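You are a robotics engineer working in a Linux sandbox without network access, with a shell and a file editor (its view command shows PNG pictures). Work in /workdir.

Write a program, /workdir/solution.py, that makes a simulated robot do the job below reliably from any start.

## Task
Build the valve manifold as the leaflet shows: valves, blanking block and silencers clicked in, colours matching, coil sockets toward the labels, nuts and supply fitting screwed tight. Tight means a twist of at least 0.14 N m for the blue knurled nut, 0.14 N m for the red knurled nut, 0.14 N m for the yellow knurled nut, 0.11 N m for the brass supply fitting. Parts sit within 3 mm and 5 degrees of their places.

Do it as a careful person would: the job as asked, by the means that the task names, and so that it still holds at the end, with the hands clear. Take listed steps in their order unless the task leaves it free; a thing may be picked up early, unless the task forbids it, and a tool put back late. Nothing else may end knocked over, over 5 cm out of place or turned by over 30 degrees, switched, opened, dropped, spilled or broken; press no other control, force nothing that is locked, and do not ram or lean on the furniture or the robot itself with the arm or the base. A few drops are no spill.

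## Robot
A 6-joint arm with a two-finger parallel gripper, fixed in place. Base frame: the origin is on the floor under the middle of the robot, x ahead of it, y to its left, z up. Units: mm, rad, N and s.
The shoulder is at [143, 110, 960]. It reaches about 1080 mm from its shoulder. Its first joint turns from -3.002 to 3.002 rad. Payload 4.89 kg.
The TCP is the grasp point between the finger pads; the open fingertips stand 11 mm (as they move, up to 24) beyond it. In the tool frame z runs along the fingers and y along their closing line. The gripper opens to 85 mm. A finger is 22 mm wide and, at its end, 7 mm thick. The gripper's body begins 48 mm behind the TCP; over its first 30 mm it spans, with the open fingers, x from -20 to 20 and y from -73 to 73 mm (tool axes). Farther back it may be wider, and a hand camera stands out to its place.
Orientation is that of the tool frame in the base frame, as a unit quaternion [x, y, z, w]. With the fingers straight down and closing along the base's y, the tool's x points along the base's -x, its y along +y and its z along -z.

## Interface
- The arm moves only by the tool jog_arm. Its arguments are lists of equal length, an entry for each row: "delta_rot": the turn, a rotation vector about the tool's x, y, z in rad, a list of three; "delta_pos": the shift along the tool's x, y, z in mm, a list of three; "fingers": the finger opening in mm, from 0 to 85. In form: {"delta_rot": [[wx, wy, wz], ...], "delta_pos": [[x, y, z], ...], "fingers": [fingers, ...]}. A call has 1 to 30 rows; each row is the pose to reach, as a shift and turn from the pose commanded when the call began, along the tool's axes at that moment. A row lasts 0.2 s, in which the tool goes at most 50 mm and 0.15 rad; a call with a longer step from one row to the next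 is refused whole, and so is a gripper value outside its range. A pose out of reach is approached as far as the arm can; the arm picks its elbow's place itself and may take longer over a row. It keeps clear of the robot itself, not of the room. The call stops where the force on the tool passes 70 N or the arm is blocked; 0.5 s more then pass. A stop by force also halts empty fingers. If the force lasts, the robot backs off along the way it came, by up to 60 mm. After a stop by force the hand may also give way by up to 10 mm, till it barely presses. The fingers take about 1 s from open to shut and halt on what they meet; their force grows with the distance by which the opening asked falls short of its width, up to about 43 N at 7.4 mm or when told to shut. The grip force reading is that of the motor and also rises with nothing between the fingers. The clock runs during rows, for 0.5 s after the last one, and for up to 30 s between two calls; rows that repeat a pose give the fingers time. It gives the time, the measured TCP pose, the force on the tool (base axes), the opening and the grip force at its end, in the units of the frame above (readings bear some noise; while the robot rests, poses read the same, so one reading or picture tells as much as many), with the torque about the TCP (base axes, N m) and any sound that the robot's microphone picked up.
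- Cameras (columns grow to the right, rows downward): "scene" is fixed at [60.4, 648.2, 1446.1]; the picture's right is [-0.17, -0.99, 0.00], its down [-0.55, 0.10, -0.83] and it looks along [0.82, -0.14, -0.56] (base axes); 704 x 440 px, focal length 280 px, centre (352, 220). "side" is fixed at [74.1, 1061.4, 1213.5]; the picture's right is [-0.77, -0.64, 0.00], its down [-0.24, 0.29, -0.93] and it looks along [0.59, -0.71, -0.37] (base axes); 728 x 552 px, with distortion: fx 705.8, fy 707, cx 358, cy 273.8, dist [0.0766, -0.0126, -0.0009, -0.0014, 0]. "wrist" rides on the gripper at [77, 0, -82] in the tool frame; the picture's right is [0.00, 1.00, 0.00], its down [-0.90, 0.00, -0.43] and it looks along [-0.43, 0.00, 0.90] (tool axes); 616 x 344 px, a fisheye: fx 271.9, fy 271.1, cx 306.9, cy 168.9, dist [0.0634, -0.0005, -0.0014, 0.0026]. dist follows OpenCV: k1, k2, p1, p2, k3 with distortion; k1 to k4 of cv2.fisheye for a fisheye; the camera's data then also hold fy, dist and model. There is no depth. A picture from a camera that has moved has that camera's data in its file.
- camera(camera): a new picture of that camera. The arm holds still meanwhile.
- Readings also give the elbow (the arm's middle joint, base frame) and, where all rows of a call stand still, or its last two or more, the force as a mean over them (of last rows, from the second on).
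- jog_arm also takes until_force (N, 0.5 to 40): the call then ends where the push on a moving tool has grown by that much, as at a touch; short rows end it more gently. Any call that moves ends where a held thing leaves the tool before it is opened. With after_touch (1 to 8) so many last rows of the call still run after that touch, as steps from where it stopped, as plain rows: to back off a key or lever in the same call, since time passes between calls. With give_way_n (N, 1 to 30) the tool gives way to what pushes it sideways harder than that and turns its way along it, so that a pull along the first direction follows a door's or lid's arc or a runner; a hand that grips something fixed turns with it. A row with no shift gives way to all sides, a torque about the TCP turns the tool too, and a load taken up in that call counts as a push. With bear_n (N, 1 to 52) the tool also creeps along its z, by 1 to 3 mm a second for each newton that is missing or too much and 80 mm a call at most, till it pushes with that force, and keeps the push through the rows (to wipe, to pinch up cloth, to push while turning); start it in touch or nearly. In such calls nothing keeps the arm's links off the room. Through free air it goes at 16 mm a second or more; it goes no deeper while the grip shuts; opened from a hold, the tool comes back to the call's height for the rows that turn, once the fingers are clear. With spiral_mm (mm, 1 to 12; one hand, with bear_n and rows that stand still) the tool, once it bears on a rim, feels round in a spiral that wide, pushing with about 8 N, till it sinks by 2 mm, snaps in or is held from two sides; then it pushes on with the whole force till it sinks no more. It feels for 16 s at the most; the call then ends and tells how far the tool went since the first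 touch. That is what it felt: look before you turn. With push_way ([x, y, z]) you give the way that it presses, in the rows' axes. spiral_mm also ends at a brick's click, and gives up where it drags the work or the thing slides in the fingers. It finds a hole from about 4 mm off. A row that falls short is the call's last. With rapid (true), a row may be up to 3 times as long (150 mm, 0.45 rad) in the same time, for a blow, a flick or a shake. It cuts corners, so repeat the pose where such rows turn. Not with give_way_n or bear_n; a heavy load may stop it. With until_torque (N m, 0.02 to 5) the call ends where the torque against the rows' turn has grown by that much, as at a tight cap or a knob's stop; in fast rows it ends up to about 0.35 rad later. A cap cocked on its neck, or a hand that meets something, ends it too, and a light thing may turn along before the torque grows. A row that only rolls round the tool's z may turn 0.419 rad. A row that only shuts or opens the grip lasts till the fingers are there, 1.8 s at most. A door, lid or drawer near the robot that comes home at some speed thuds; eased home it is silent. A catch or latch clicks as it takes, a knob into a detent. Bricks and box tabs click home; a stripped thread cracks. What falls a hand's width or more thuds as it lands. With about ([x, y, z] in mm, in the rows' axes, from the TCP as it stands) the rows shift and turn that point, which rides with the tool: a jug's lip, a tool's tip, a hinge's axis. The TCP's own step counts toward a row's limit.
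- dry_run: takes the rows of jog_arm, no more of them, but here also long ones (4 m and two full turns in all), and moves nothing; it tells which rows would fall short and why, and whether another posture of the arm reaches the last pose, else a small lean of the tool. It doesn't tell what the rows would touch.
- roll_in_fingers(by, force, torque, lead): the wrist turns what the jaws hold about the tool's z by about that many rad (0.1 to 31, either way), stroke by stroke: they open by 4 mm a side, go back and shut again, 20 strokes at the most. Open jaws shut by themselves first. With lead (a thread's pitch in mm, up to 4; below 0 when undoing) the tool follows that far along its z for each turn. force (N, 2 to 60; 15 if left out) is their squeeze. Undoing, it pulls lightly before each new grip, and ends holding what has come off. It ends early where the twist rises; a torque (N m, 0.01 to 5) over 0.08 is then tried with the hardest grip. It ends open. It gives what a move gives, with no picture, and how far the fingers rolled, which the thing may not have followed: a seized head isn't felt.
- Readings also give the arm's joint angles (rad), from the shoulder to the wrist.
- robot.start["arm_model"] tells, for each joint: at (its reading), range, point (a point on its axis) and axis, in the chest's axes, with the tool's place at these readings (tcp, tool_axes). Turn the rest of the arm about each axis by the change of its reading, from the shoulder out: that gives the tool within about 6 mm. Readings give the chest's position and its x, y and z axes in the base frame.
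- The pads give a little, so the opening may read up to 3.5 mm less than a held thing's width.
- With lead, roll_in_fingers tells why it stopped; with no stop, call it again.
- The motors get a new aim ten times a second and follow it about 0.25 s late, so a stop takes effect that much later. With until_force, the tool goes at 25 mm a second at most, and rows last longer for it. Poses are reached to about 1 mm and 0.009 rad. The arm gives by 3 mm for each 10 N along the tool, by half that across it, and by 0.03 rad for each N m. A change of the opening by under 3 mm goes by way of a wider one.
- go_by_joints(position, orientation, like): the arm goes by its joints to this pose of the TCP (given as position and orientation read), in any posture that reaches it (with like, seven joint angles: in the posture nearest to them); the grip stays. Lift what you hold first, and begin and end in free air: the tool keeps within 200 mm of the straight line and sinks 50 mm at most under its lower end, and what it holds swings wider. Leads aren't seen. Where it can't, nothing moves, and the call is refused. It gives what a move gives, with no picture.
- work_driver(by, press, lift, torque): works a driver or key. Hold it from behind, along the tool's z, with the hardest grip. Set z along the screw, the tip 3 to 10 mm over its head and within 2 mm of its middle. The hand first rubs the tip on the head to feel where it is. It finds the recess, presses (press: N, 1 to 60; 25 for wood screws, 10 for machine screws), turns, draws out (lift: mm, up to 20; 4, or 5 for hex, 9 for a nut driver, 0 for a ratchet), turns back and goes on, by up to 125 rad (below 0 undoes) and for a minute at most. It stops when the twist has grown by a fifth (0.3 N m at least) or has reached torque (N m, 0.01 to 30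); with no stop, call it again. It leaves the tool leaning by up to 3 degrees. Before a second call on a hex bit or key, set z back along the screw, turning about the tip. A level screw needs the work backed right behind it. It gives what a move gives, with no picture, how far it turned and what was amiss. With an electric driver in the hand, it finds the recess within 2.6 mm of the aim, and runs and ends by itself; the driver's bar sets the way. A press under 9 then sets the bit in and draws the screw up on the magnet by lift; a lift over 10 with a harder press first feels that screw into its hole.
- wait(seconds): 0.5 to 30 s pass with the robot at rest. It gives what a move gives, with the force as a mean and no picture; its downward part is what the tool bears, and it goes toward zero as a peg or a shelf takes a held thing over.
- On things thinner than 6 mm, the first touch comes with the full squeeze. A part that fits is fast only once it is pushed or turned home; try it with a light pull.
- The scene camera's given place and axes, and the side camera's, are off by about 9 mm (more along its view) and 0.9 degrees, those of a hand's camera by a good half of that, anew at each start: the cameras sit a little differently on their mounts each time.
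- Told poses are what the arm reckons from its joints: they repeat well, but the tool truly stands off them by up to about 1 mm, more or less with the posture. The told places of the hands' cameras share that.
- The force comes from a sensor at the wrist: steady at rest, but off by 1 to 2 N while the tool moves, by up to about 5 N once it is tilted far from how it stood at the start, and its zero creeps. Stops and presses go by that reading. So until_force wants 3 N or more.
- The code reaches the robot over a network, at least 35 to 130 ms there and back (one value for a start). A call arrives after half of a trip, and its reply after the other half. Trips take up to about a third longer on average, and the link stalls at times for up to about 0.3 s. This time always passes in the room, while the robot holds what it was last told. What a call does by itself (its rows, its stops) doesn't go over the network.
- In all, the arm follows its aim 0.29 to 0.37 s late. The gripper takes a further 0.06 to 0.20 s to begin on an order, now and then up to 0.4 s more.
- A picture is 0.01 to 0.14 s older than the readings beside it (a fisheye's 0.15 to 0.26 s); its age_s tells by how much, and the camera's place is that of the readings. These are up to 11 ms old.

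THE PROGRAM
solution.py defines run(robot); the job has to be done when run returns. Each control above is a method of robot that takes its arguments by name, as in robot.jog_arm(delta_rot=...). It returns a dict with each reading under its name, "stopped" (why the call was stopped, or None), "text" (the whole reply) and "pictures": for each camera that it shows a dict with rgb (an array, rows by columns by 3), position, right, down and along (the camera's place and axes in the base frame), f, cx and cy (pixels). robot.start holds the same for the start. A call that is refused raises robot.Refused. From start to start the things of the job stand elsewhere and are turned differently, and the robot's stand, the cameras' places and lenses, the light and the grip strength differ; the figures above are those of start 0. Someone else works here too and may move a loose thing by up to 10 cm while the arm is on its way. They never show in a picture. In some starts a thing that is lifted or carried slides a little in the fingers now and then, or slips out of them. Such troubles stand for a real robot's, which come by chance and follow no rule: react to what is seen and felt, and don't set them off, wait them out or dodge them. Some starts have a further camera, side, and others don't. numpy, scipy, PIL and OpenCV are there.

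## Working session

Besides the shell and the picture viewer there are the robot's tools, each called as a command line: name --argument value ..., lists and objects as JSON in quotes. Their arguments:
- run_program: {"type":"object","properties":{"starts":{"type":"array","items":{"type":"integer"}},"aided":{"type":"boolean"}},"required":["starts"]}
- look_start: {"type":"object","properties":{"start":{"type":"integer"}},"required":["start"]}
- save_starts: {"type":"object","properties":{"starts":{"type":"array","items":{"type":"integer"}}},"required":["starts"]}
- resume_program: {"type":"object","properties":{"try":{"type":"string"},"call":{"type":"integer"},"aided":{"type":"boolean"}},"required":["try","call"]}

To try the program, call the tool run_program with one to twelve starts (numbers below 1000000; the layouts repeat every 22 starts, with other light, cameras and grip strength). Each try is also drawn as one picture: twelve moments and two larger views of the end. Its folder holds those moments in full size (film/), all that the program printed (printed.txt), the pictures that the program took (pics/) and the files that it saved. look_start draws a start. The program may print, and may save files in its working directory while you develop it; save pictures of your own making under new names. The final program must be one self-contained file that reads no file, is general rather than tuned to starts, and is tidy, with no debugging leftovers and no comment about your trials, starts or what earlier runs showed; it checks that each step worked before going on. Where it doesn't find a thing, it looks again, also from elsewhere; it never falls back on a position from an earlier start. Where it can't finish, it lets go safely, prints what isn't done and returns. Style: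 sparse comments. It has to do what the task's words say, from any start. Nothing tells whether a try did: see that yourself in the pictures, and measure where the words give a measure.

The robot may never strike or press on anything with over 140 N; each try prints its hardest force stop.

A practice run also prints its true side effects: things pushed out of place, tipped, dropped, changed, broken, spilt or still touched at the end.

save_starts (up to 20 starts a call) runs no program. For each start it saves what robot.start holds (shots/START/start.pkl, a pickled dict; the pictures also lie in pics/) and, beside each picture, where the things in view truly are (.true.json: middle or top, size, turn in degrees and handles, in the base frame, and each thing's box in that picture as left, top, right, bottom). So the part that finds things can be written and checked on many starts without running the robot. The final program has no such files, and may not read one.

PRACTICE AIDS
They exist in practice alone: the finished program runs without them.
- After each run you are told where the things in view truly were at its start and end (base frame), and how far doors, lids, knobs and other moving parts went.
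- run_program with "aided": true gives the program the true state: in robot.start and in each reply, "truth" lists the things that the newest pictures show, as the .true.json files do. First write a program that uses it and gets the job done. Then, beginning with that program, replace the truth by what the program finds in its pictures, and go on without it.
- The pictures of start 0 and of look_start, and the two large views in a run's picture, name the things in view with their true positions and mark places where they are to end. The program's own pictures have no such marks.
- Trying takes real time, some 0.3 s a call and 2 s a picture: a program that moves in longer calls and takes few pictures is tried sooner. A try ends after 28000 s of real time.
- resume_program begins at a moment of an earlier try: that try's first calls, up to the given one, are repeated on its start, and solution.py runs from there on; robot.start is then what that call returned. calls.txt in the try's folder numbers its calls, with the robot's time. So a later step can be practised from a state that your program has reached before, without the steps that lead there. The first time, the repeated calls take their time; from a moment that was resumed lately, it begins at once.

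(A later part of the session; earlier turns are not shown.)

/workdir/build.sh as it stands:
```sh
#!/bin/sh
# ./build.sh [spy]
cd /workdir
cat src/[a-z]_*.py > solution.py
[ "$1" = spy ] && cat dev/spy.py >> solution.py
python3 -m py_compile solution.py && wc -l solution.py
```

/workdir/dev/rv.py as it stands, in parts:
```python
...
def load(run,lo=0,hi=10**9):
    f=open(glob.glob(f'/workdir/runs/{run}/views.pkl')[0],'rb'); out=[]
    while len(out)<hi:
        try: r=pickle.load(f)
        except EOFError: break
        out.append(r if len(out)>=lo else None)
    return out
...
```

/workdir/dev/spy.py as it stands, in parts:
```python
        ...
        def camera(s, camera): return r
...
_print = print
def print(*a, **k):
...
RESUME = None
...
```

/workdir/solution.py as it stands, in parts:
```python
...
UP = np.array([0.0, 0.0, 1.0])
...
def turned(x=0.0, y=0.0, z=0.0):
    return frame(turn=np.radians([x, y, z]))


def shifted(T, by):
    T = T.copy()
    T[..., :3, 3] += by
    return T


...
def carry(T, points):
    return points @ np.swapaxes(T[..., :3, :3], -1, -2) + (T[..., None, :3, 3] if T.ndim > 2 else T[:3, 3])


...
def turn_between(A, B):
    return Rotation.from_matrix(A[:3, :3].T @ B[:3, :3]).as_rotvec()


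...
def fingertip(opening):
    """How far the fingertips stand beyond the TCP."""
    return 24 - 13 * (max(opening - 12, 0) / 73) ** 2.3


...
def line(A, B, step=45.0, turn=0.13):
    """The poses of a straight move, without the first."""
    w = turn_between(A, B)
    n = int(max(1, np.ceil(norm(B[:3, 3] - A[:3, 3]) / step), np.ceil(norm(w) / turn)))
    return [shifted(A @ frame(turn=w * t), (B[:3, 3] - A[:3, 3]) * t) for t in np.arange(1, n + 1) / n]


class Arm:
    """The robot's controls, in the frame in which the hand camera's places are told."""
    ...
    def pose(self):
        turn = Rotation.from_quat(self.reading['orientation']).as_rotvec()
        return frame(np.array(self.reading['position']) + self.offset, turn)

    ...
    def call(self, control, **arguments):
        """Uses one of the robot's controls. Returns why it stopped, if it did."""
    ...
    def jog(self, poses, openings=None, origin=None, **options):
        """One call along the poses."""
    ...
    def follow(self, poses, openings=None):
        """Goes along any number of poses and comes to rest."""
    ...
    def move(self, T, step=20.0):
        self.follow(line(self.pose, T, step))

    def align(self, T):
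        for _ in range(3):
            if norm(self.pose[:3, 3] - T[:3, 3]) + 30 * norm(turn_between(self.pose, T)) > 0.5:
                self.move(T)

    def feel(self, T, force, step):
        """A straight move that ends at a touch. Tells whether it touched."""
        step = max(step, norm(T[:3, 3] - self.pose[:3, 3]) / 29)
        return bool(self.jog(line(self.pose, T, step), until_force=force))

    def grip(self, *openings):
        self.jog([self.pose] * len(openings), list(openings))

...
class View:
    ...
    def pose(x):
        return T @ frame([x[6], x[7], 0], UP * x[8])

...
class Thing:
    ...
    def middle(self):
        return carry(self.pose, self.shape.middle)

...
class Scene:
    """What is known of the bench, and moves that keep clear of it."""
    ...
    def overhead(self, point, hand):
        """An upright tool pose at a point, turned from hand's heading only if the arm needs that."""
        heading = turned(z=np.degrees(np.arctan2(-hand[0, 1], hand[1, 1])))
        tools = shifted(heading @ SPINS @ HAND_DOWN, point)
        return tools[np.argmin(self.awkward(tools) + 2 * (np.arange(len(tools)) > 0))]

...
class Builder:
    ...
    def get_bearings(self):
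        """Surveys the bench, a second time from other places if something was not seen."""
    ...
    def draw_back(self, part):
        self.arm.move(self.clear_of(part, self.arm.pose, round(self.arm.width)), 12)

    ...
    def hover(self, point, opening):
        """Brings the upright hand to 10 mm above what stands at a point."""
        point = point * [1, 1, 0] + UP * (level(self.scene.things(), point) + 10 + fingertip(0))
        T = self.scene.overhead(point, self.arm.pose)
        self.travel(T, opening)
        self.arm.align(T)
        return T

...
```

run_program --starts '[200,201,202,203,204,205,206,207,208,209,210,211]'

```text
start 200: the program ran to its end; ended at 1543 s after 409 calls; force stops 0; side effects: none; picture: runs/038_start200/film.png
truly, at the start (base frame, mm): black solenoid coil middle [898.0, -77.0, 754.0], turned -145.0 degrees; black solenoid coil middle [632.0, -2.0, 758.0], turned -111.0 degrees; black solenoid coil middle [793.0, 169.0, 754.0], turned 175.0 degrees; blue air valve middle [644.0, 550.0, 776.0], turned 3.0 degrees; blue knurled nut middle [888.0, -157.0, 746.0], turned 70.0 degrees; red air valve middle [568.0, 367.0, 772.0], turned -39.0 degrees; red knurled nut middle [582.0, -178.0, 746.0], turned 83.0 degrees; yellow air valve middle [558.0, 275.0, 772.0], turned -32.0 degrees; yellow knurled nut middle [549.0, 139.0, 746.0], turned -167.0 degrees; grey blanking block middle [772.0, 480.0, 749.0], turned 132.0 degrees; bronze silencer middle [605.0, 70.0, 761.0], turned -48.0 degrees; bronze silencer middle [701.0, 15.0, 765.0], turned -121.0 degrees; brass supply fitting middle [794.0, -2.0, 751.0], turned 90.0 degrees; white fitting block middle [555.0, -5.0, 749.0], turned -90.0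 degrees; cream coil tray middle [690.0, -55.0, 745.0], turned -90.0 degrees
truly, at the end (base frame, mm): black solenoid coil middle [702.0, 210.0, 816.0], turned -91.0 degrees; black solenoid coil middle [702.0, 259.0, 816.0], turned -91.0 degrees; black solenoid coil middle [702.0, 307.0, 816.0], turned -91.0 degrees; blue air valve middle [695.0, 307.0, 808.0], turned -91.0 degrees; blue knurled nut middle [707.0, 307.0, 836.0], turned 84.0 degrees; red air valve middle [695.0, 259.0, 808.0], turned -91.0 degrees; red knurled nut middle [707.0, 259.0, 836.0], turned 100.0 degrees; yellow air valve middle [695.0, 211.0, 808.0], turned -91.0 degrees; yellow knurled nut middle [707.0, 211.0, 836.0], turned 173.0 degrees; grey blanking block middle [695.0, 163.0, 785.0], turned -90.0 degrees; bronze silencer middle [675.0, 113.0, 785.0], turned -38.0 degrees; bronze silencer middle [715.0, 113.0, 785.0], turned -117.0 degrees; brass supply fitting middle [695.0, 359.0, 783.0], turned -116.0 degrees; leaflet middle [965.0, 186.0, 873.0], turned -86.0 degrees; cream coil tray middle [690.0, -55.0, 745.0], turned -90.0 degrees; white fitting block middle [555.0, -5.0, 749.0], turned -90.0 degrees
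The manifold is built.

start 201: the program ran to its end; ended at 1704 s after 474 calls; force stops 0; side effects: none; picture: runs/038_start201/film.png
truly, at the start (base frame, mm): black solenoid coil middle [503.0, 264.0, 754.0], turned 58.0 degrees; black solenoid coil middle [506.0, -127.0, 754.0], turned 118.0 degrees; black solenoid coil middle [487.0, -60.0, 754.0], turned 97.0 degrees; blue air valve middle [521.0, 401.0, 772.0], turned -128.0 degrees; blue knurled nut middle [775.0, -147.0, 746.0], turned -156.0 degrees; red air valve middle [624.0, 564.0, 776.0], turned -129.0 degrees; red knurled nut middle [717.0, -147.0, 746.0], turned -21.0 degrees; yellow air valve middle [771.0, 260.0, 775.0], turned -132.0 degrees; yellow knurled nut middle [572.0, 235.0, 746.0], turned 127.0 degrees; grey blanking block middle [783.0, 361.0, 749.0], turned 22.0 degrees; bronze silencer middle [471.0, 112.0, 761.0], turned -38.0 degrees; bronze silencer middle [504.0, 210.0, 761.0], turned -74.0 degrees; brass supply fitting middle [571.0, -99.0, 754.0], turned -7.0 degrees; black valve tray middle [669.0, 598.0, 745.0], turned -82.0 degrees
truly, at the end (base frame, mm): black solenoid coil middle [702.0, 357.0, 816.0], turned -91.0 degrees; black solenoid coil middle [702.0, 309.0, 816.0], turned -91.0 degrees; black solenoid coil middle [702.0, 261.0, 816.0], turned -91.0 degrees; blue air valve middle [695.0, 357.0, 808.0], turned -91.0 degrees; blue knurled nut middle [707.0, 357.0, 836.0], turned -145.0 degrees; red air valve middle [695.0, 309.0, 808.0], turned -91.0 degrees; red knurled nut middle [707.0, 309.0, 836.0], turned -95.0 degrees; yellow air valve middle [695.0, 261.0, 808.0], turned -91.0 degrees; yellow knurled nut middle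 [707.0, 261.0, 836.0], turned 86.0 degrees; grey blanking block middle [695.0, 213.0, 785.0], turned -90.0 degrees; bronze silencer middle [675.0, 163.0, 785.0], turned -30.0 degrees; bronze silencer middle [715.0, 163.0, 785.0], turned -81.0 degrees; brass supply fitting middle [695.0, 409.0, 783.0], turned 51.0 degrees; leaflet middle [959.0, 201.0, 873.0], turned -85.0 degrees; cream coil tray middle [690.0, -5.0, 745.0], turned -90.0 degrees; white fitting block middle [555.0, 45.0, 749.0], turned -90.0 degrees
Trying again: the part slipped out of the fingers.
Trying again: the part slipped out of the fingers.
The manifold is built.

start 202: the program ran to its end; ended at 1474 s after 400 calls; force stops 0; side effects: none; picture: runs/038_start202/film.png
truly, at the start (base frame, mm): black solenoid coil middle [963.0, 244.0, 754.0], turned -20.0 degrees; black solenoid coil middle [722.0, 144.0, 754.0], turned -143.0 degrees; black solenoid coil middle [781.0, -67.0, 758.0], turned -37.0 degrees; blue air valve middle [651.0, 250.0, 772.0], turned -41.0 degrees; blue knurled nut middle [652.0, 112.0, 746.0], turned -160.0 degrees; red air valve middle [743.0, 360.0, 772.0], turned 21.0 degrees; red knurled nut middle [613.0, -48.0, 746.0], turned 113.0 degrees; yellow air valve middle [648.0, 478.0, 772.0], turned -98.0 degrees; yellow knurled nut middle [750.0, 268.0, 746.0], turned 89.0 degrees; grey blanking block middle [673.0, 374.0, 749.0], turned -142.0 degrees; bronze silencer middle [1003.0, -65.0, 761.0], turned 62.0 degrees; bronze silencer middle [958.0, -85.0, 761.0], turned 128.0 degrees; brass supply fitting middle [636.0, 58.0, 754.0], turned 3.0 degrees; white fitting block middle [705.0, -5.0, 749.0], turned -90.0 degrees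; cream coil tray middle [827.0, -80.0, 745.0], turned -95.0 degrees
truly, at the end (base frame, mm): black solenoid coil middle [852.0, 307.0, 816.0], turned -91.0 degrees; black solenoid coil middle [852.0, 259.0, 816.0], turned -91.0 degrees; black solenoid coil middle [852.0, 211.0, 816.0], turned -91.0 degrees; blue air valve middle [845.0, 307.0, 808.0], turned -91.0 degrees; blue knurled nut middle [857.0, 307.0, 836.0], turned -170.0 degrees; red air valve middle [845.0, 259.0, 808.0], turned -91.0 degrees; red knurled nut middle [857.0, 259.0, 836.0], turned 110.0 degrees; yellow air valve middle [845.0, 211.0, 808.0], turned -91.0 degrees; yellow knurled nut middle [857.0, 211.0, 836.0], turned 54.0 degrees; grey blanking block middle [845.0, 163.0, 785.0], turned -90.0 degrees; bronze silencer middle [825.0, 113.0, 785.0], turned 70.0 degrees; bronze silencer middle [865.0, 113.0, 785.0], turned 143.0 degrees; brass supply fitting middle [845.0, 359.0, 783.0], turned 16.0 degrees; leaflet middle [1098.0, 225.0, 873.0], turned -89.0 degrees; white fitting block middle [705.0, -5.0, 749.0], turned -90.0 degrees; cream coil tray middle [827.0, -80.0, 745.0], turned -95.0 degrees
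The manifold is built.

start 203: the program ran to its end; ended at 1469 s after 389 calls; force stops 0; side effects: none; picture: runs/038_start203/film.png
truly, at the start (base frame, mm): black solenoid coil middle [483.0, 12.0, 754.0], turned -153.0 degrees; black solenoid coil middle [660.0, 89.0, 758.0], turned -99.0 degrees; black solenoid coil middle [659.0, -84.0, 754.0], turned 4.0 degrees; blue air valve middle [511.0, 445.0, 772.0], turned 147.0 degrees; blue knurled nut middle [508.0, 286.0, 746.0], turned 68.0 degrees; red air valve middle [592.0, 663.0, 772.0], turned 12.0 degrees; red knurled nut middle [682.0, -7.0, 750.0], turned -105.0 degrees; yellow air valve middle [607.0, 318.0, 772.0], turned -29.0 degrees; yellow knurled nut middle [779.0, 75.0, 746.0], turned -138.0 degrees; grey blanking block middle [545.0, 352.0, 749.0], turned 178.0 degrees; bronze silencer middle [784.0, 212.0, 761.0], turned -86.0 degrees; bronze silencer middle [738.0, -37.0, 765.0], turned -70.0 degrees; brass supply fitting middle [487.0, 215.0, 754.0], turned 103.0 degrees; white fitting block middle [555.0, 95.0, 749.0], turned -90.0 degrees; cream coil tray middle [690.0, 45.0, 745.0], turned -90.0 degrees
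truly, at the end (base frame, mm): black solenoid coil middle [702.0, 359.0, 816.0], turned -91.0 degrees; black solenoid coil middle [702.0, 311.0, 816.0], turned -91.0 degrees; black solenoid coil middle [702.0, 407.0, 816.0], turned -91.0 degrees; blue air valve middle [695.0, 407.0, 808.0], turned -91.0 degrees; blue knurled nut middle [707.0, 407.0, 836.0], turned 47.0 degrees; red air valve middle [695.0, 359.0, 808.0], turned -91.0 degrees; red knurled nut middle [707.0, 359.0, 836.0], turned -77.0 degrees; yellow air valve middle [695.0, 311.0, 808.0], turned -91.0 degrees; yellow knurled nut middle [707.0, 311.0, 836.0], turned -127.0 degrees; grey blanking block middle [695.0, 263.0, 785.0], turned -90.0 degrees; bronze silencer middle [675.0, 213.0, 785.0], turned -96.0 degrees; bronze silencer middle [715.0, 213.0, 785.0], turned -57.0 degrees; brass supply fitting middle [695.0, 459.0, 783.0], turned 134.0 degrees; cream coil tray middle [690.0, 45.0, 745.0], turned -90.0 degrees; leaflet middle [946.0, 435.0, 873.0], turned -91.0 degrees; white fitting block middle [555.0, 95.0, 749.0], turned -90.0 degrees
Trying again: the coil for the blue valve is not where it was.
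The manifold is built.

start 204: the program ran to its end; ended at 1721 s after 464 calls; force stops 0; side effects: none; picture: runs/038_start204/film.png
truly, at the start (base frame, mm): black solenoid coil middle [592.0, 3.0, 754.0], turned -37.0 degrees; black solenoid coil middle [733.0, 144.0, 758.0], turned 99.0 degrees; black solenoid coil middle [804.0, 113.0, 757.0], turned -3.0 degrees; blue air valve middle [876.0, 547.0, 772.0], turned -166.0 degrees; blue knurled nut middle [623.0, -70.0, 746.0], turned -162.0 degrees; red air valve middle [811.0, 727.0, 772.0], turned -90.0 degrees; red knurled nut middle [880.0, 254.0, 746.0], turned 1.0 degrees; yellow air valve middle [878.0, 463.0, 772.0], turned 151.0 degrees; yellow knurled nut middle [690.0, 193.0, 746.0], turned 158.0 degrees; grey blanking block middle [658.0, 420.0, 749.0], turned 68.0 degrees; bronze silencer middle [723.0, 7.0, 765.0], turned -12.0 degrees; bronze silencer middle [814.0, -83.0, 765.0], turned 147.0 degrees; brass supply fitting middle [675.0, 363.0, 754.0], turned -163.0 degrees; white fitting block middle [655.0, 45.0, 749.0], turned -90.0 degrees; cream coil tray middle [785.0, -7.0, 745.0], turned -89.0 degrees
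truly, at the end (base frame, mm): black solenoid coil middle [802.0, 261.0, 816.0], turned -91.0 degrees; black solenoid coil middle [802.0, 309.0, 816.0], turned -90.0 degrees; black solenoid coil middle [802.0, 357.0, 816.0], turned -91.0 degrees; blue air valve middle [795.0, 357.0, 808.0], turned -91.0 degrees; blue knurled nut middle [807.0, 357.0, 836.0], turned -107.0 degrees; red air valve middle [795.0, 309.0, 808.0], turned -89.0 degrees; red knurled nut middle [807.0, 309.0, 836.0], turned -2.0 degrees; yellow air valve middle [795.0, 261.0, 808.0], turned -91.0 degrees; yellow knurled nut middle [807.0, 261.0, 836.0], turned 140.0 degrees; grey blanking block middle [795.0, 213.0, 785.0], turned -90.0 degrees; bronze silencer middle [815.0, 163.0, 785.0], turned -7.0 degrees; bronze silencer middle [775.0, 163.0, 785.0], turned 168.0 degrees; brass supply fitting middle [795.0, 409.0, 783.0], turned -179.0 degrees; leaflet middle [1073.0, 268.0, 873.0], turned -100.0 degrees; cream coil tray middle [785.0, -7.0, 745.0], turned -89.0 degrees; white fitting block middle [655.0, 45.0, 749.0], turned -90.0 degrees
Trying again: the red nut is not where it was.
The manifold is built.

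start 205: the program ran to its end; ended at 1727 s after 481 calls; force stops 0; side effects: none; picture: runs/038_start205/film.png
truly, at the start (base frame, mm): black solenoid coil middle [567.0, 257.0, 754.0], turned -117.0 degrees; black solenoid coil middle [549.0, -23.0, 754.0], turned 60.0 degrees; black solenoid coil middle [698.0, 75.0, 758.0], turned 28.0 degrees; blue air valve middle [510.0, 751.0, 772.0], turned 3.0 degrees; blue knurled nut middle [539.0, 327.0, 746.0], turned -112.0 degrees; red air valve middle [714.0, 792.0, 772.0], turned -25.0 degrees; red knurled nut middle [826.0, -31.0, 746.0], turned 63.0 degrees; yellow air valve middle [554.0, 479.0, 772.0], turned 114.0 degrees; yellow knurled nut middle [802.0, 167.0, 746.0], turned -152.0 degrees; grey blanking block middle [777.0, 474.0, 749.0], turned -34.0 degrees; bronze silencer middle [536.0, 389.0, 761.0], turned 143.0 degrees; bronze silencer middle [843.0, -92.0, 761.0], turned 15.0 degrees; brass supply fitting middle [480.0, 170.0, 754.0], turned -131.0 degrees; white fitting block middle [555.0, 95.0, 749.0], turned -90.0 degrees; cream coil tray middle [686.0, 39.0, 745.0], turned -89.0 degrees
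truly, at the end (base frame, mm): black solenoid coil middle [702.0, 311.0, 816.0], turned -90.0 degrees; black solenoid coil middle [702.0, 359.0, 816.0], turned -91.0 degrees; black solenoid coil middle [702.0, 407.0, 816.0], turned -89.0 degrees; blue air valve middle [695.0, 407.0, 808.0], turned -91.0 degrees; blue knurled nut middle [707.0, 407.0, 836.0], turned -140.0 degrees; red air valve middle [695.0, 359.0, 808.0], turned -91.0 degrees; red knurled nut middle [707.0, 359.0, 836.0], turned 86.0 degrees; yellow air valve middle [695.0, 311.0, 808.0], turned -90.0 degrees; yellow knurled nut middle [707.0, 311.0, 836.0], turned -139.0 degrees; grey blanking block middle [695.0, 263.0, 785.0], turned -91.0 degrees; bronze silencer middle [715.0, 213.0, 785.0], turned 119.0 degrees; bronze silencer middle [675.0, 213.0, 785.0], turned 34.0 degrees; brass supply fitting middle [695.0, 459.0, 783.0], turned -101.0 degrees; leaflet middle [956.0, 414.0, 873.0], turned -88.0 degrees; cream coil tray middle [686.0, 39.0, 745.0], turned -89.0 degrees; white fitting block middle [555.0, 95.0, 749.0], turned -90.0 degrees
Trying again: the part slipped out of the fingers.
The manifold is built.

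start 206: the program ran to its end; ended at 1606 s after 419 calls; force stops 0; side effects: none; picture: runs/038_start206/film.png
truly, at the start (base frame, mm): black solenoid coil middle [701.0, -214.0, 754.0], turned -101.0 degrees; black solenoid coil middle [477.0, 129.0, 754.0], turned 129.0 degrees; black solenoid coil middle [804.0, 1.0, 754.0], turned -73.0 degrees; blue air valve middle [575.0, 633.0, 772.0], turned 73.0 degrees; blue knurled nut middle [797.0, -183.0, 746.0], turned -95.0 degrees; red air valve middle [568.0, 493.0, 776.0], turned 129.0 degrees; red knurled nut middle [545.0, 252.0, 746.0], turned -73.0 degrees; yellow air valve middle [741.0, 401.0, 772.0], turned 11.0 degrees; yellow knurled nut middle [483.0, 200.0, 746.0], turned 91.0 degrees; grey blanking block middle [486.0, 369.0, 749.0], turned -16.0 degrees; bronze silencer middle [540.0, 200.0, 761.0], turned 20.0 degrees; bronze silencer middle [720.0, 17.0, 761.0], turned -126.0 degrees; brass supply fitting middle [800.0, 57.0, 754.0], turned -28.0 degrees; white weighing cup middle [160.0, 810.0, 930.0], turned 0.0 degrees; black valve tray middle [536.0, 512.0, 745.0], turned -89.0 degrees; yellow screw cup middle [40.0, 810.0, 930.0], turned 0.0 degrees
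truly, at the end (base frame, mm): black solenoid coil middle [652.0, 211.0, 816.0], turned -92.0 degrees; black solenoid coil middle [652.0, 259.0, 816.0], turned -91.0 degrees; black solenoid coil middle [652.0, 307.0, 816.0], turned -92.0 degrees; blue air valve middle [645.0, 307.0, 808.0], turned -91.0 degrees; blue knurled nut middle [657.0, 307.0, 836.0], turned -80.0 degrees; red air valve middle [645.0, 259.0, 808.0], turned -91.0 degrees; red knurled nut middle [657.0, 259.0, 836.0], turned -107.0 degrees; yellow air valve middle [645.0, 211.0, 808.0], turned -91.0 degrees; yellow knurled nut middle [657.0, 211.0, 836.0], turned 55.0 degrees; grey blanking block middle [645.0, 163.0, 785.0], turned -90.0 degrees; bronze silencer middle [665.0, 113.0, 785.0], turned 14.0 degrees; bronze silencer middle [625.0, 113.0, 785.0], turned -109.0 degrees; brass supply fitting middle [645.0, 359.0, 783.0], turned -71.0 degrees; leaflet middle [876.0, 329.0, 873.0], turned -91.0 degrees; cream coil tray middle [640.0, -55.0, 745.0], turned -90.0 degrees; white fitting block middle [505.0, -5.0, 749.0], turned -90.0 degrees
Trying again: the supply fitting is not where it was.
The manifold is built.

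start 207: the program ran to its end; ended at 1488 s after 387 calls; force stops 0; side effects: none; picture: runs/038_start207/film.png
truly, at the start (base frame, mm): black solenoid coil middle [530.0, -114.0, 754.0], turned 74.0 degrees; black solenoid coil middle [867.0, -43.0, 754.0], turned 37.0 degrees; black solenoid coil middle [482.0, 45.0, 754.0], turned 59.0 degrees; blue air valve middle [567.0, 588.0, 776.0], turned 89.0 degrees; blue knurled nut middle [492.0, 116.0, 746.0], turned -6.0 degrees; red air valve middle [551.0, 700.0, 772.0], turned 126.0 degrees; red knurled nut middle [694.0, 33.0, 750.0], turned 169.0 degrees; yellow air valve middle [789.0, 351.0, 772.0], turned 172.0 degrees; yellow knurled nut middle [621.0, 123.0, 746.0], turned -91.0 degrees; grey blanking block middle [586.0, 418.0, 749.0], turned -65.0 degrees; bronze silencer middle [795.0, 105.0, 761.0], turned -174.0 degrees; bronze silencer middle [554.0, 165.0, 761.0], turned -119.0 degrees; brass supply fitting middle [557.0, 232.0, 754.0], turned -55.0 degrees; white fitting block middle [555.0, 45.0, 749.0], turned -90.0 degrees; cream coil tray middle [667.0, -33.0, 745.0], turned -91.0 degrees
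truly, at the end (base frame, mm): black solenoid coil middle [702.0, 261.0, 816.0], turned -91.0 degrees; black solenoid coil middle [702.0, 357.0, 816.0], turned -91.0 degrees; black solenoid coil middle [702.0, 309.0, 816.0], turned -91.0 degrees; blue air valve middle [695.0, 357.0, 808.0], turned -91.0 degrees; blue knurled nut middle [707.0, 357.0, 836.0], turned -17.0 degrees; red air valve middle [695.0, 309.0, 808.0], turned -91.0 degrees; red knurled nut middle [707.0, 309.0, 836.0], turned -100.0 degrees; yellow air valve middle [695.0, 261.0, 808.0], turned -91.0 degrees; yellow knurled nut middle [707.0, 261.0, 836.0], turned -106.0 degrees; grey blanking block middle [695.0, 213.0, 785.0], turned -90.0 degrees; bronze silencer middle [715.0, 163.0, 785.0], turned -168.0 degrees; bronze silencer middle [675.0, 163.0, 785.0], turned -125.0 degrees; brass supply fitting middle [695.0, 409.0, 783.0], turned -43.0 degrees; leaflet middle [942.0, 229.0, 873.0], turned -95.0 degrees; white fitting block middle [555.0, 45.0, 749.0], turned -90.0 degrees; cream coil tray middle [667.0, -33.0, 745.0], turned -91.0 degrees
The manifold is built.

start 208: the program ran to its end; ended at 1533 s after 413 calls; force stops 0; side effects: none; picture: runs/038_start208/film.png
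truly, at the start (base frame, mm): black solenoid coil middle [561.0, 241.0, 754.0], turned 70.0 degrees; black solenoid coil middle [531.0, 161.0, 754.0], turned -77.0 degrees; black solenoid coil middle [955.0, -85.0, 754.0], turned -148.0 degrees; blue air valve middle [644.0, 434.0, 752.0], turned 157.0 degrees; blue knurled nut middle [541.0, 13.0, 746.0], turned -104.0 degrees; red air valve middle [576.0, 462.0, 772.0], turned -40.0 degrees; red knurled nut middle [703.0, 58.0, 750.0], turned -177.0 degrees; yellow air valve middle [668.0, 775.0, 772.0], turned -35.0 degrees; yellow knurled nut middle [609.0, 343.0, 746.0], turned -34.0 degrees; grey blanking block middle [566.0, 568.0, 749.0], turned 108.0 degrees; bronze silencer middle [657.0, 288.0, 761.0], turned 13.0 degrees; bronze silencer middle [740.0, 87.0, 765.0], turned -91.0 degrees; brass supply fitting middle [802.0, -74.0, 754.0], turned -66.0 degrees; white fitting block middle [605.0, 95.0, 749.0], turned -90.0 degrees
truly, at the end (base frame, mm): black solenoid coil middle [752.0, 359.0, 816.0], turned -90.0 degrees; black solenoid coil middle [752.0, 407.0, 816.0], turned -91.0 degrees; black solenoid coil middle [752.0, 311.0, 816.0], turned -91.0 degrees; blue air valve middle [745.0, 407.0, 808.0], turned -91.0 degrees; blue knurled nut middle [757.0, 407.0, 836.0], turned -94.0 degrees; red air valve middle [745.0, 359.0, 808.0], turned -91.0 degrees; red knurled nut middle [757.0, 359.0, 836.0], turned -163.0 degrees; yellow air valve middle [745.0, 311.0, 808.0], turned -90.0 degrees; yellow knurled nut middle [757.0, 311.0, 836.0], turned -42.0 degrees; grey blanking block middle [745.0, 263.0, 785.0], turned -90.0 degrees; bronze silencer middle [725.0, 213.0, 785.0], turned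 6.0 degrees; bronze silencer middle [765.0, 213.0, 785.0], turned -87.0 degrees; brass supply fitting middle [745.0, 459.0, 783.0], turned -19.0 degrees; leaflet middle [1003.0, 376.0, 873.0], turned -89.0 degrees; cream coil tray middle [750.0, 55.0, 745.0], turned -91.0 degrees; white fitting block middle [605.0, 95.0, 749.0], turned -90.0 degrees
The manifold is built.

start 209: the program ran to its end; ended at 1680 s after 487 calls; force stops 0; side effects: none; picture: runs/038_start209/film.png
truly, at the start (base frame, mm): black solenoid coil middle [363.0, -799.0, 758.0], turned 133.0 degrees; black solenoid coil middle [190.0, -981.0, 754.0], turned -76.0 degrees; black solenoid coil middle [152.0, -925.0, 754.0], turned -128.0 degrees; blue air valve middle [328.0, -561.0, 772.0], turned -44.0 degrees; blue knurled nut middle [292.0, -454.0, 746.0], turned 158.0 degrees; red air valve middle [599.0, -594.0, 752.0], turned -59.0 degrees; red knurled nut middle [318.0, -669.0, 752.0], turned -83.0 degrees; yellow air valve middle [441.0, -433.0, 772.0], turned -16.0 degrees; yellow knurled nut middle [370.0, -875.0, 746.0], turned 23.0 degrees; grey blanking block middle [741.0, -553.0, 749.0], turned 140.0 degrees; bronze silencer middle [364.0, -471.0, 761.0], turned 22.0 degrees; bronze silencer middle [48.0, -739.0, 761.0], turned 151.0 degrees; brass supply fitting middle [391.0, -394.0, 754.0], turned 56.0 degrees; white fitting block middle [177.0, -679.0, 749.0], turned -135.0 degrees
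truly, at the end (base frame, mm): black solenoid coil middle [468.0, -597.0, 816.0], turned -136.0 degrees; black solenoid coil middle [501.0, -562.0, 816.0], turned -136.0 degrees; black solenoid coil middle [433.0, -630.0, 816.0], turned -136.0 degrees; blue air valve middle [496.0, -557.0, 808.0], turned -136.0 degrees; blue knurled nut middle [505.0, -566.0, 836.0], turned 155.0 degrees; red air valve middle [462.0, -591.0, 808.0], turned -136.0 degrees; red knurled nut middle [471.0, -600.0, 836.0], turned -138.0 degrees; yellow air valve middle [429.0, -625.0, 808.0], turned -136.0 degrees; yellow knurled nut middle [437.0, -634.0, 836.0], turned -59.0 degrees; grey blanking block middle [395.0, -659.0, 785.0], turned -135.0 degrees; bronze silencer middle [373.0, -709.0, 785.0], turned 13.0 degrees; bronze silencer middle [345.0, -680.0, 785.0], turned -176.0 degrees; brass supply fitting middle [533.0, -520.0, 783.0], turned 67.0 degrees; leaflet middle [564.0, -854.0, 873.0], turned -138.0 degrees; cream coil tray middle [270.0, -819.0, 745.0], turned -136.0 degrees; white fitting block middle [177.0, -679.0, 749.0], turned -135.0 degrees
Trying again: the blanking block is not where it was.
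The manifold is built.

start 210: the program ran to its end; ended at 1609 s after 433 calls; force stops 0; side effects: none; picture: runs/038_start210/film.png
truly, at the start (base frame, mm): black solenoid coil middle [594.0, 174.0, 754.0], turned -138.0 degrees; black solenoid coil middle [712.0, -29.0, 758.0], turned 37.0 degrees; black solenoid coil middle [656.0, 162.0, 754.0], turned -124.0 degrees; blue air valve middle [606.0, 347.0, 772.0], turned 92.0 degrees; blue knurled nut middle [653.0, 242.0, 746.0], turned -27.0 degrees; red air valve middle [682.0, 706.0, 772.0], turned -115.0 degrees; red knurled nut middle [756.0, -131.0, 746.0], turned -14.0 degrees; yellow air valve middle [531.0, 564.0, 772.0], turned -147.0 degrees; yellow knurled nut middle [567.0, 270.0, 746.0], turned 178.0 degrees; grey blanking block middle [858.0, 511.0, 749.0], turned -162.0 degrees; bronze silencer middle [791.0, 40.0, 765.0], turned -137.0 degrees; bronze silencer middle [724.0, 70.0, 765.0], turned 94.0 degrees; brass supply fitting middle [641.0, 295.0, 754.0], turned 89.0 degrees
truly, at the end (base frame, mm): black solenoid coil middle [752.0, 357.0, 816.0], turned -90.0 degrees; black solenoid coil middle [752.0, 309.0, 816.0], turned -91.0 degrees; black solenoid coil middle [752.0, 261.0, 816.0], turned -91.0 degrees; blue air valve middle [745.0, 357.0, 808.0], turned -90.0 degrees; blue knurled nut middle [757.0, 357.0, 836.0], turned -53.0 degrees; red air valve middle [745.0, 309.0, 808.0], turned -91.0 degrees; red knurled nut middle [757.0, 309.0, 836.0], turned 59.0 degrees; yellow air valve middle [745.0, 261.0, 808.0], turned -91.0 degrees; yellow knurled nut middle [757.0, 261.0, 836.0], turned 145.0 degrees; grey blanking block middle [745.0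, 213.0, 785.0], turned -90.0 degrees; bronze silencer middle [725.0, 163.0, 785.0], turned -136.0 degrees; bronze silencer middle [765.0, 163.0, 785.0], turned 95.0 degrees; brass supply fitting middle [745.0, 409.0, 783.0], turned 84.0 degrees; leaflet middle [988.0, 234.0, 873.0], turned -87.0 degrees; cream coil tray middle [740.0, -5.0, 745.0], turned -90.0 degrees; white fitting block middle [605.0, 45.0, 749.0], turned -90.0 degrees
The manifold is built.

start 211: the program ran to its end; ended at 1666 s after 451 calls; force stops 0; side effects: none; picture: runs/038_start211/film.png
truly, at the start (base frame, mm): black solenoid coil middle [760.0, 218.0, 757.0], turned -118.0 degrees; black solenoid coil middle [882.0, -46.0, 754.0], turned -114.0 degrees; black solenoid coil middle [800.0, 33.0, 754.0], turned -170.0 degrees; blue air valve middle [525.0, 214.0, 772.0], turned -15.0 degrees; blue knurled nut middle [872.0, -197.0, 746.0], turned -90.0 degrees; red air valve middle [581.0, 394.0, 772.0], turned -86.0 degrees; red knurled nut middle [623.0, 73.0, 746.0], turned -141.0 degrees; yellow air valve middle [769.0, 139.0, 774.0], turned 168.0 degrees; yellow knurled nut middle [468.0, 110.0, 746.0], turned -170.0 degrees; grey blanking block middle [788.0, 322.0, 749.0], turned -23.0 degrees; bronze silencer middle [659.0, -211.0, 761.0], turned -171.0 degrees; bronze silencer middle [634.0, -64.0, 765.0], turned -165.0 degrees; brass supply fitting middle [594.0, 126.0, 754.0], turned -6.0 degrees; white weighing cup middle [210.0, 810.0, 930.0], turned 0.0 degrees; yellow screw cup middle [90.0, 810.0, 930.0], turned 0.0 degrees
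truly, at the end (base frame, mm): black solenoid coil middle [702.0, 306.0, 816.0], turned -90.0 degrees; black solenoid coil middle [702.0, 211.0, 816.0], turned -89.0 degrees; black solenoid coil middle [702.0, 259.0, 816.0], turned -91.0 degrees; blue air valve middle [695.0, 307.0, 808.0], turned -91.0 degrees; blue knurled nut middle [707.0, 307.0, 836.0], turned -63.0 degrees; red air valve middle [695.0, 259.0, 808.0], turned -91.0 degrees; red knurled nut middle [707.0, 259.0, 836.0], turned 152.0 degrees; yellow air valve middle [695.0, 211.0, 808.0], turned -89.0 degrees; yellow knurled nut middle [707.0, 211.0, 836.0], turned 172.0 degrees; grey blanking block middle [695.0, 163.0, 785.0], turned -90.0 degrees; bronze silencer middle [675.0, 113.0, 785.0], turned -127.0 degrees; bronze silencer middle [715.0, 113.0, 785.0], turned -147.0 degrees; brass supply fitting middle [695.0, 359.0, 783.0], turned -1.0 degrees; leaflet middle [949.0, 220.0, 873.0], turned -96.0 degrees; cream coil tray middle [690.0, -55.0, 745.0], turned -90.0 degrees; white fitting block middle [555.0, -5.0, 749.0], turned -90.0 degrees
The manifold is built.
```

```bash
cd /workdir; python3 - <<'E'
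import glob,cv2,numpy as np
ims=[]
for s in range(200,212):
    f=sorted(glob.glob(f'runs/038_start{s}/pics/*wrist.png'))[-2]
    im=cv2.imread(f)[0:260,138:478]; im=cv2.resize(im,None,fx=1.15,fy=1.15,interpolation=cv2.INTER_CUBIC); cv2.putText(im,str(s),(5,20),0,0.7,(255,255,255),2); ims.append(im)
cv2.imwrite('v/a.png',np.vstack([np.hstack(ims[i:i+4]) for i in (0,4,8)]))
E
tail -3 runs/038_start200/calls.txt
cat src/[a-e]_*.py > dev/twist_head.py; cat > dev/twist_body.py <<'E'


def run(robot):
    np.set_printoptions(legacy='1.25', suppress=True, precision=3)
    arm = Arm(robot); S = Scene(arm.kinematics)
    def truth():
        return {t['name']: t for t in robot.camera(camera='wrist')['truth']}
    known = truth()
    for name, way in (('blue knurled nut', 1), ('red knurled nut', -1), ('yellow knurled nut', -1), ('brass supply fitting', -1)):
        t = known[name]; c = np.array(t['centre'], float)
        z = (838.2 if 'nut' in name else 784) - 3.5 + fingertip(22)
        top = S.overhead(np.r_[c[:2], 930], arm.pose); T = shifted(top, UP * (z - 930))
        arm.move(shifted(arm.pose, UP * (930 - arm.pose[2, 3]))); arm.follow(line(arm.pose, top, 20), [32]); arm.move(T, 6); arm.align(T)
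        y0 = truth()[name]['yaw']
        arm.grip(25, 21.5, 18, 0, 0, 0); arm.call('wait', seconds=1)
        T = arm.pose; t0 = np.array(arm.reading['ft_torque']); out = []
        for k in range(1, 15):
            arm.jog([T @ turned(z=way * k)] * 4); arm.call('wait', seconds=0.5)
            out.append((round(np.degrees(turn_between(T, arm.pose)[2]), 1), round(float(arm.reading['ft_torque'][2] - t0[2]), 3)))
        arm.grip(32)
        print(name, way, 'yaw', y0, '->', truth()[name]['yaw'], arm.sounds.split(), out)
E
cat dev/twist_head.py dev/twist_body.py > solution.py; python3 -m py_compile solution.py
```

```text
407 1536.0 s camera
408 1541.0 s jog_arm
409 1542.6 s jog_arm
```

View /workdir/v/a.png

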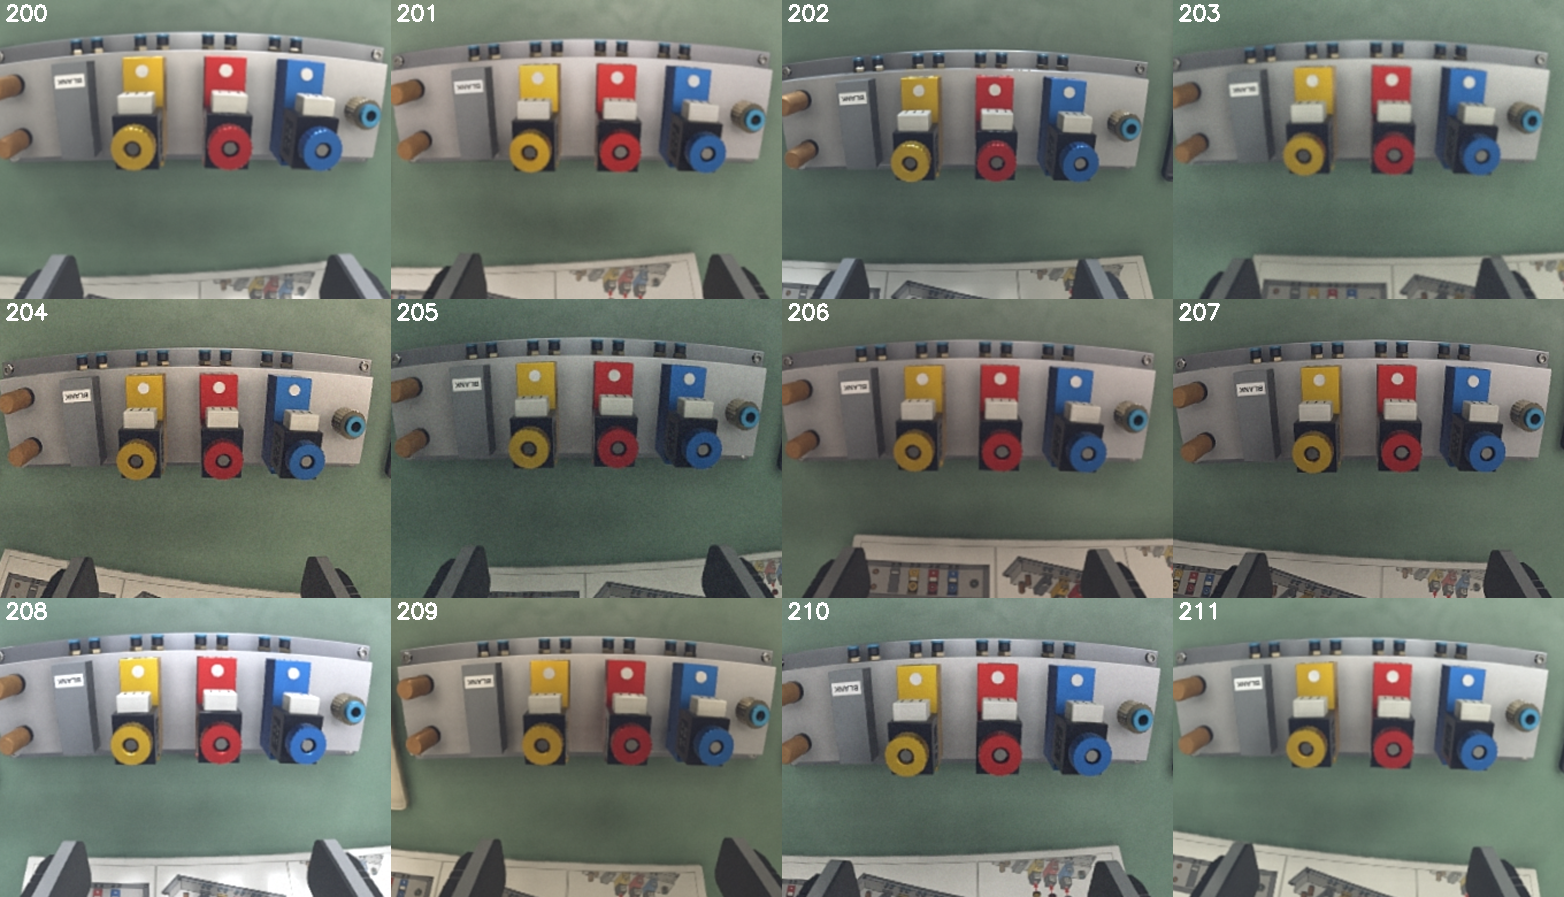

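resume_program --try "038_start200" --call 409 --aided true

```text
start 200: the program crashed; ended at 1715 s after 120 calls; force stops 1, the hardest at 81 N; side effects: blue coil nut is still touched; picture: runs/039_start200/film.png
truly, at the start (base frame, mm): black solenoid coil middle [898.0, -77.0, 754.0], turned -145.0 degrees; black solenoid coil middle [632.0, -2.0, 758.0], turned -111.0 degrees; black solenoid coil middle [793.0, 169.0, 754.0], turned 175.0 degrees; blue air valve middle [644.0, 550.0, 776.0], turned 3.0 degrees; blue knurled nut middle [888.0, -157.0, 746.0], turned 70.0 degrees; red air valve middle [568.0, 367.0, 772.0], turned -39.0 degrees; red knurled nut middle [582.0, -178.0, 746.0], turned 83.0 degrees; yellow air valve middle [558.0, 275.0, 772.0], turned -32.0 degrees; yellow knurled nut middle [549.0, 139.0, 746.0], turned -167.0 degrees; grey blanking block middle [772.0, 480.0, 749.0], turned 132.0 degrees; bronze silencer middle [605.0, 70.0, 761.0], turned -48.0 degrees; bronze silencer middle [701.0, 15.0, 765.0], turned -121.0 degrees; brass supply fitting middle [794.0, -2.0, 751.0], turned 90.0 degrees; white fitting block middle [555.0, -5.0, 749.0], turned -90.0 degrees; cream coil tray middle [690.0, -55.0, 745.0], turned -90.0 degrees
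truly, at the end (base frame, mm): black solenoid coil middle [702.0, 210.0, 816.0], turned -90.0 degrees; black solenoid coil middle [701.0, 259.0, 816.0], turned -89.0 degrees; black solenoid coil middle [702.0, 306.0, 816.0], turned -91.0 degrees; blue air valve middle [695.0, 306.0, 808.0], turned -91.0 degrees; blue knurled nut middle [707.0, 305.0, 836.0], turned 82.0 degrees; red air valve middle [695.0, 259.0, 808.0], turned -89.0 degrees; red knurled nut middle [707.0, 259.0, 836.0], turned 114.0 degrees; yellow air valve middle [695.0, 211.0, 808.0], turned -91.0 degrees; yellow knurled nut middle [707.0, 211.0, 836.0], turned 178.0 degrees; grey blanking block middle [695.0, 163.0, 785.0], turned -90.0 degrees; bronze silencer middle [675.0, 113.0, 785.0], turned -38.0 degrees; bronze silencer middle [715.0, 113.0, 785.0], turned -117.0 degrees; brass supply fitting middle [695.0, 359.0, 783.0], turned -116.0 degrees; black valve tray middle [593.0, 550.0, 745.0], turned -94.0 degrees; leaflet middle [965.0, 186.0, 873.0], turned -86.0 degrees; white fitting block middle [555.0, -5.0, 749.0], turned -90.0 degrees
blue knurled nut 1 yaw 84.0 -> 82.0 ['pop', 'snap', 'pop', 'snap', 'pop', 'snap', 'pop', 'snap'] [(0.5, 0.05), (2.3, 0.0), (2.8, 0.0), (4.3, 0.03), (4.6, 0.03), (6.3, 0.02), (6.7, 0.02), (8.1, 0.08), (9.0, 0.08), (9.9, 0.07), (11.1, 0.04), (12.0, 0.1), (13.0, 0.08), (13.8, 0.11)]
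red knurled nut -1 yaw 100.0 -> 114.0 ['pop', 'snap', 'pop', 'snap', 'pop', 'snap', 'pop', 'snap', 'pop'] [(-0.8, -0.04), (-2.3, -0.03), (-2.8, -0.03), (-4.1, -0.04), (-5.2, -0.03), (-5.9, -0.04), (-6.8, -0.03), (-8.3, -0.02), (-8.6, -0.01), (-10.1, -0.02), (-11.2, -0.02), (-12.1, -0.02), (-12.8, 0.0), (-14.2, -0.01)]
yellow knurled nut -1 yaw 173.0 -> 178.0 ['pop', 'snap', 'pop', 'snap', 'pop', 'snap', 'pop', 'snap', 'pop'] [(-0.8, -0.07), (-2.0, -0.07), (-3.0, -0.06), (-4.0, -0.05), (-5.1, -0.05), (-6.1, -0.06), (-7.0, -0.05), (-7.8, -0.05), (-9.0, -0.02), (-10.0, -0.05), (-10.9, -0.06), (-12.1, -0.06), (-13.1, -0.05), (-14.2, 0.01)]
Traceback (most recent call last):
  File "solution.py", line 1343, in run
    arm.move(shifted(arm.pose, UP * (930 - arm.pose[2, 3]))); arm.follow(line(arm.pose, top, 20), [32]); arm.move(T, 6); arm.align(T)
                                                                                                                         ~~~~~~~~~^^^
  File "solution.py", line 436, in align
    self.move(T)
    ~~~~~~~~~^^^
  File "solution.py", line 431, in move
    self.follow(line(self.pose, T, step))
    ~~~~~~~~~~~^^^^^^^^^^^^^^^^^^^^^^^^^^
  File "solution.py", line 427, in follow
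    raise Failed('a move stopped: ' + stopped)
<run_path>.Failed: a move stopped: stopped in row 3: the force on the tool passed its limit at 81 N (the readings are from after the stop); the commanded pose is now the measured one
```

```bash
cd /workdir; cp exp/final_v1.py solution.py; cat resume.sh; tail -3 runs/037_start76/calls.txt; grep -A12 "supply fitting:" runs/037_start76/log.txt | cut -c1-190 | head -20;  grep "tighten" runs/037_start76/log.txt | cut -c1-190
cat > dev/twist_body.py <<'E'


def run(robot):
    B = Builder(robot); B.get_bearings(); arm, S = B.arm, B.scene
    f = open('/workdir/runs/%s/views.pkl' % RESUME[0], 'rb')
    for _ in range(RESUME[1] + 1): r = _pk.load(f)
    arm.offset = r['offset']
    P = {p.name: p for p in S.parts}
    def yaw(key):
        return [t['yaw'] for t in robot.camera(camera='wrist')['truth'] if key in t['name']][:1]
    for name, key in (('supply fitting', 'supply'), ('red nut', 'red knurled')):
        part = P[name]; seat = carry(S.bench, part.seat[:3, 3])
        grasp = seat + UP * (part.shape.middle[2] - 4.5 + fingertip(22) + 1.5)
        B.hover(seat, 32); T = S.overhead(grasp, arm.pose); arm.feel(T, 5, 2); arm.align(T)
        arm.call('wait', seconds=1); f0, t0 = np.array(arm.reading['ft_force']), np.array(arm.reading['ft_torque'])
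        _print(name, 'left at', yaw(key), 'pose', arm.pose[:3, 3])
        arm.jog([arm.pose] * 10, [28, 25, 22, 22, 19, 19, 19, 0, 0, 0], give_way_n=2); arm.call('wait', seconds=1)
        _print(' gripped', arm.width, arm.reading['finger_force'], arm.pose[:3, 3], arm.reading['ft_force'] - f0, arm.reading['ft_torque'] - t0, yaw(key))
        T = arm.pose; arm.sounds = ''
        for a in [1, 2, 3, 4, 6, 8, 4, 0, -3, -6, -10, -16, -24, -32, -24, -18, -12, -8, -4, 0, 3, 6, 9, 12]:
            arm.jog(line(arm.pose, T @ turned(z=a), turn=0.03) + [T @ turned(z=a)] * 3)
            _print('  %4d hand %5.1f twist %6.3f' % (a, np.degrees(turn_between(T, arm.pose)[2]), arm.reading['ft_torque'][2] - t0[2]), arm.reading['ft_force'] - f0, yaw(key), arm.reading.get('heard') or '')
        arm.grip(32); _print(' let go', yaw(key)); B.draw_back(part)
E
./resume.sh 037_start76 82; cat dev/twist_body.py >> solution.py; python3 -m py_compile solution.py
```

```text
#!/bin/sh
# ./resume.sh RUNDIR VIEW : build with spy restoring the state of that view; prints the call number
cd /workdir; ./build.sh spy
sed -i "s/^RESUME = None/RESUME = ('$1', $2)/" solution.py
python3 - <<E
import pickle
f=open('runs/$1/views.pkl','rb')
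for _ in range($2+1): r=pickle.load(f)
print(r['tag'],r['held'],r.get('time'),[l.strip() for l in open('runs/$1/calls.txt') if 'camera' in l and float(l.split()[1])>=r.get('time',0)][:1])
E
454 1594.8 s camera
455 1599.2 s jog_arm
456 1600.7 s jog_arm
[v24 t125] supply fitting: [802.9 -73.5 756. ] yaw -73.9 tilt 0.0 TRUE-est [-0.9 -0.5 -0.5] yaw -66.0 tilt 0 cpu 3.1
   fit ('tilt 0', ([-0., -0., 38.]), 22.0, 36.0, ([745., 459., 768.]), 'tilt 0', []) cpu 0.8
   is_unmoved supply fitting 1.0
   took [802.9 -73.6 756. ] yaw -73.9 tilt 0.0 TRUE-est [-0.9 -0.4 -0.5] yaw -66.0 tilt 0 21.4
      insert jog_arm {'until_force': 5} [746.2 459.  811.3] 21.4  stopped in row 9: the force on the tool changed by as much as was aske 
      tighten roll_in_fingers  [746.1 458.7 805.8] 33.5 18.5  
      tighten roll_in_fingers  [745.2 458.4 802.4] 32.8 6.685 the twist at the wrist rose to the torque asked for 
   on_guide supply fitting -0.2
[v28 t286] blue valve: [662.1 426.4 752. ] yaw 155.3 tilt 90.0 TRUE-est [-0.5  0.3 -0. ] yaw 157.0 tilt 90 cpu 7.7
   fit None cpu 0.0
   move ('tilt 45', ([-18.,   0.,  23.]), 64.0, 78.0, ([586., -80., 740.]), 'tilt 45', []) cpu 4.5
   is_unmoved blue valve 1.0
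   took [662.1 426.5 752. ] yaw 155.2 tilt 90.0 TRUE-est [-0.6  0.2 -0. ] yaw 157.0 tilt 90 64.0
      tighten roll_in_fingers  [746.1 458.7 805.8] 33.5 18.5  
      tighten roll_in_fingers  [745.2 458.4 802.4] 32.8 6.685 the twist at the wrist rose to the torque asked for 
      tighten roll_in_fingers  [758.6 407.2 863.5] 21.4 15.184 it has come off its thread and is still held pop
      tighten roll_in_fingers  [758.  406.6 858.7] 32.8 18.85  snap
      tighten roll_in_fingers  [758.1 406.5 859.2] 21.4 3.142 it has come off its thread and is still held pop
      tighten roll_in_fingers  [757.4 406.5 859.5] 21.8 3.142 it has come off its thread and is still held 
      tighten roll_in_fingers  [758.4 406.9 859.3] 33.5 0.157 the twist at the wrist rose to the torque asked for snap
      tighten roll_in_fingers  [758.3 359.  862.7] 21.4 5.934 it has come off its thread and is still held pop
      tighten roll_in_fingers  [757.5 358.2 859.3] 33.5 18.85  
      tighten roll_in_fingers  [757.4 358.9 858. ] 21.1 12.566 it has come off its thread and is still held 
      tighten roll_in_fingers  [757.9 358.8 859. ] 32.8 0.506 the twist at the wrist rose to the torque asked for snap
      tighten roll_in_fingers  [757.7 311.2 862.9] 33.9 18.675  
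      tighten roll_in_fingers  [757.3 310.9 858.9] 21.8 9.425 it has come off its thread and is still held 
      tighten roll_in_fingers  [757.3 310.3 857.8] 21.8 9.425 it has come off its thread and is still held 
      tighten roll_in_fingers  [757.5 310.  859.7] 33.5 0.628 the twist at the wrist rose to the torque asked for snap
1905 solution.py
survey None 1594.7 ['454 1594.8 s camera']
```

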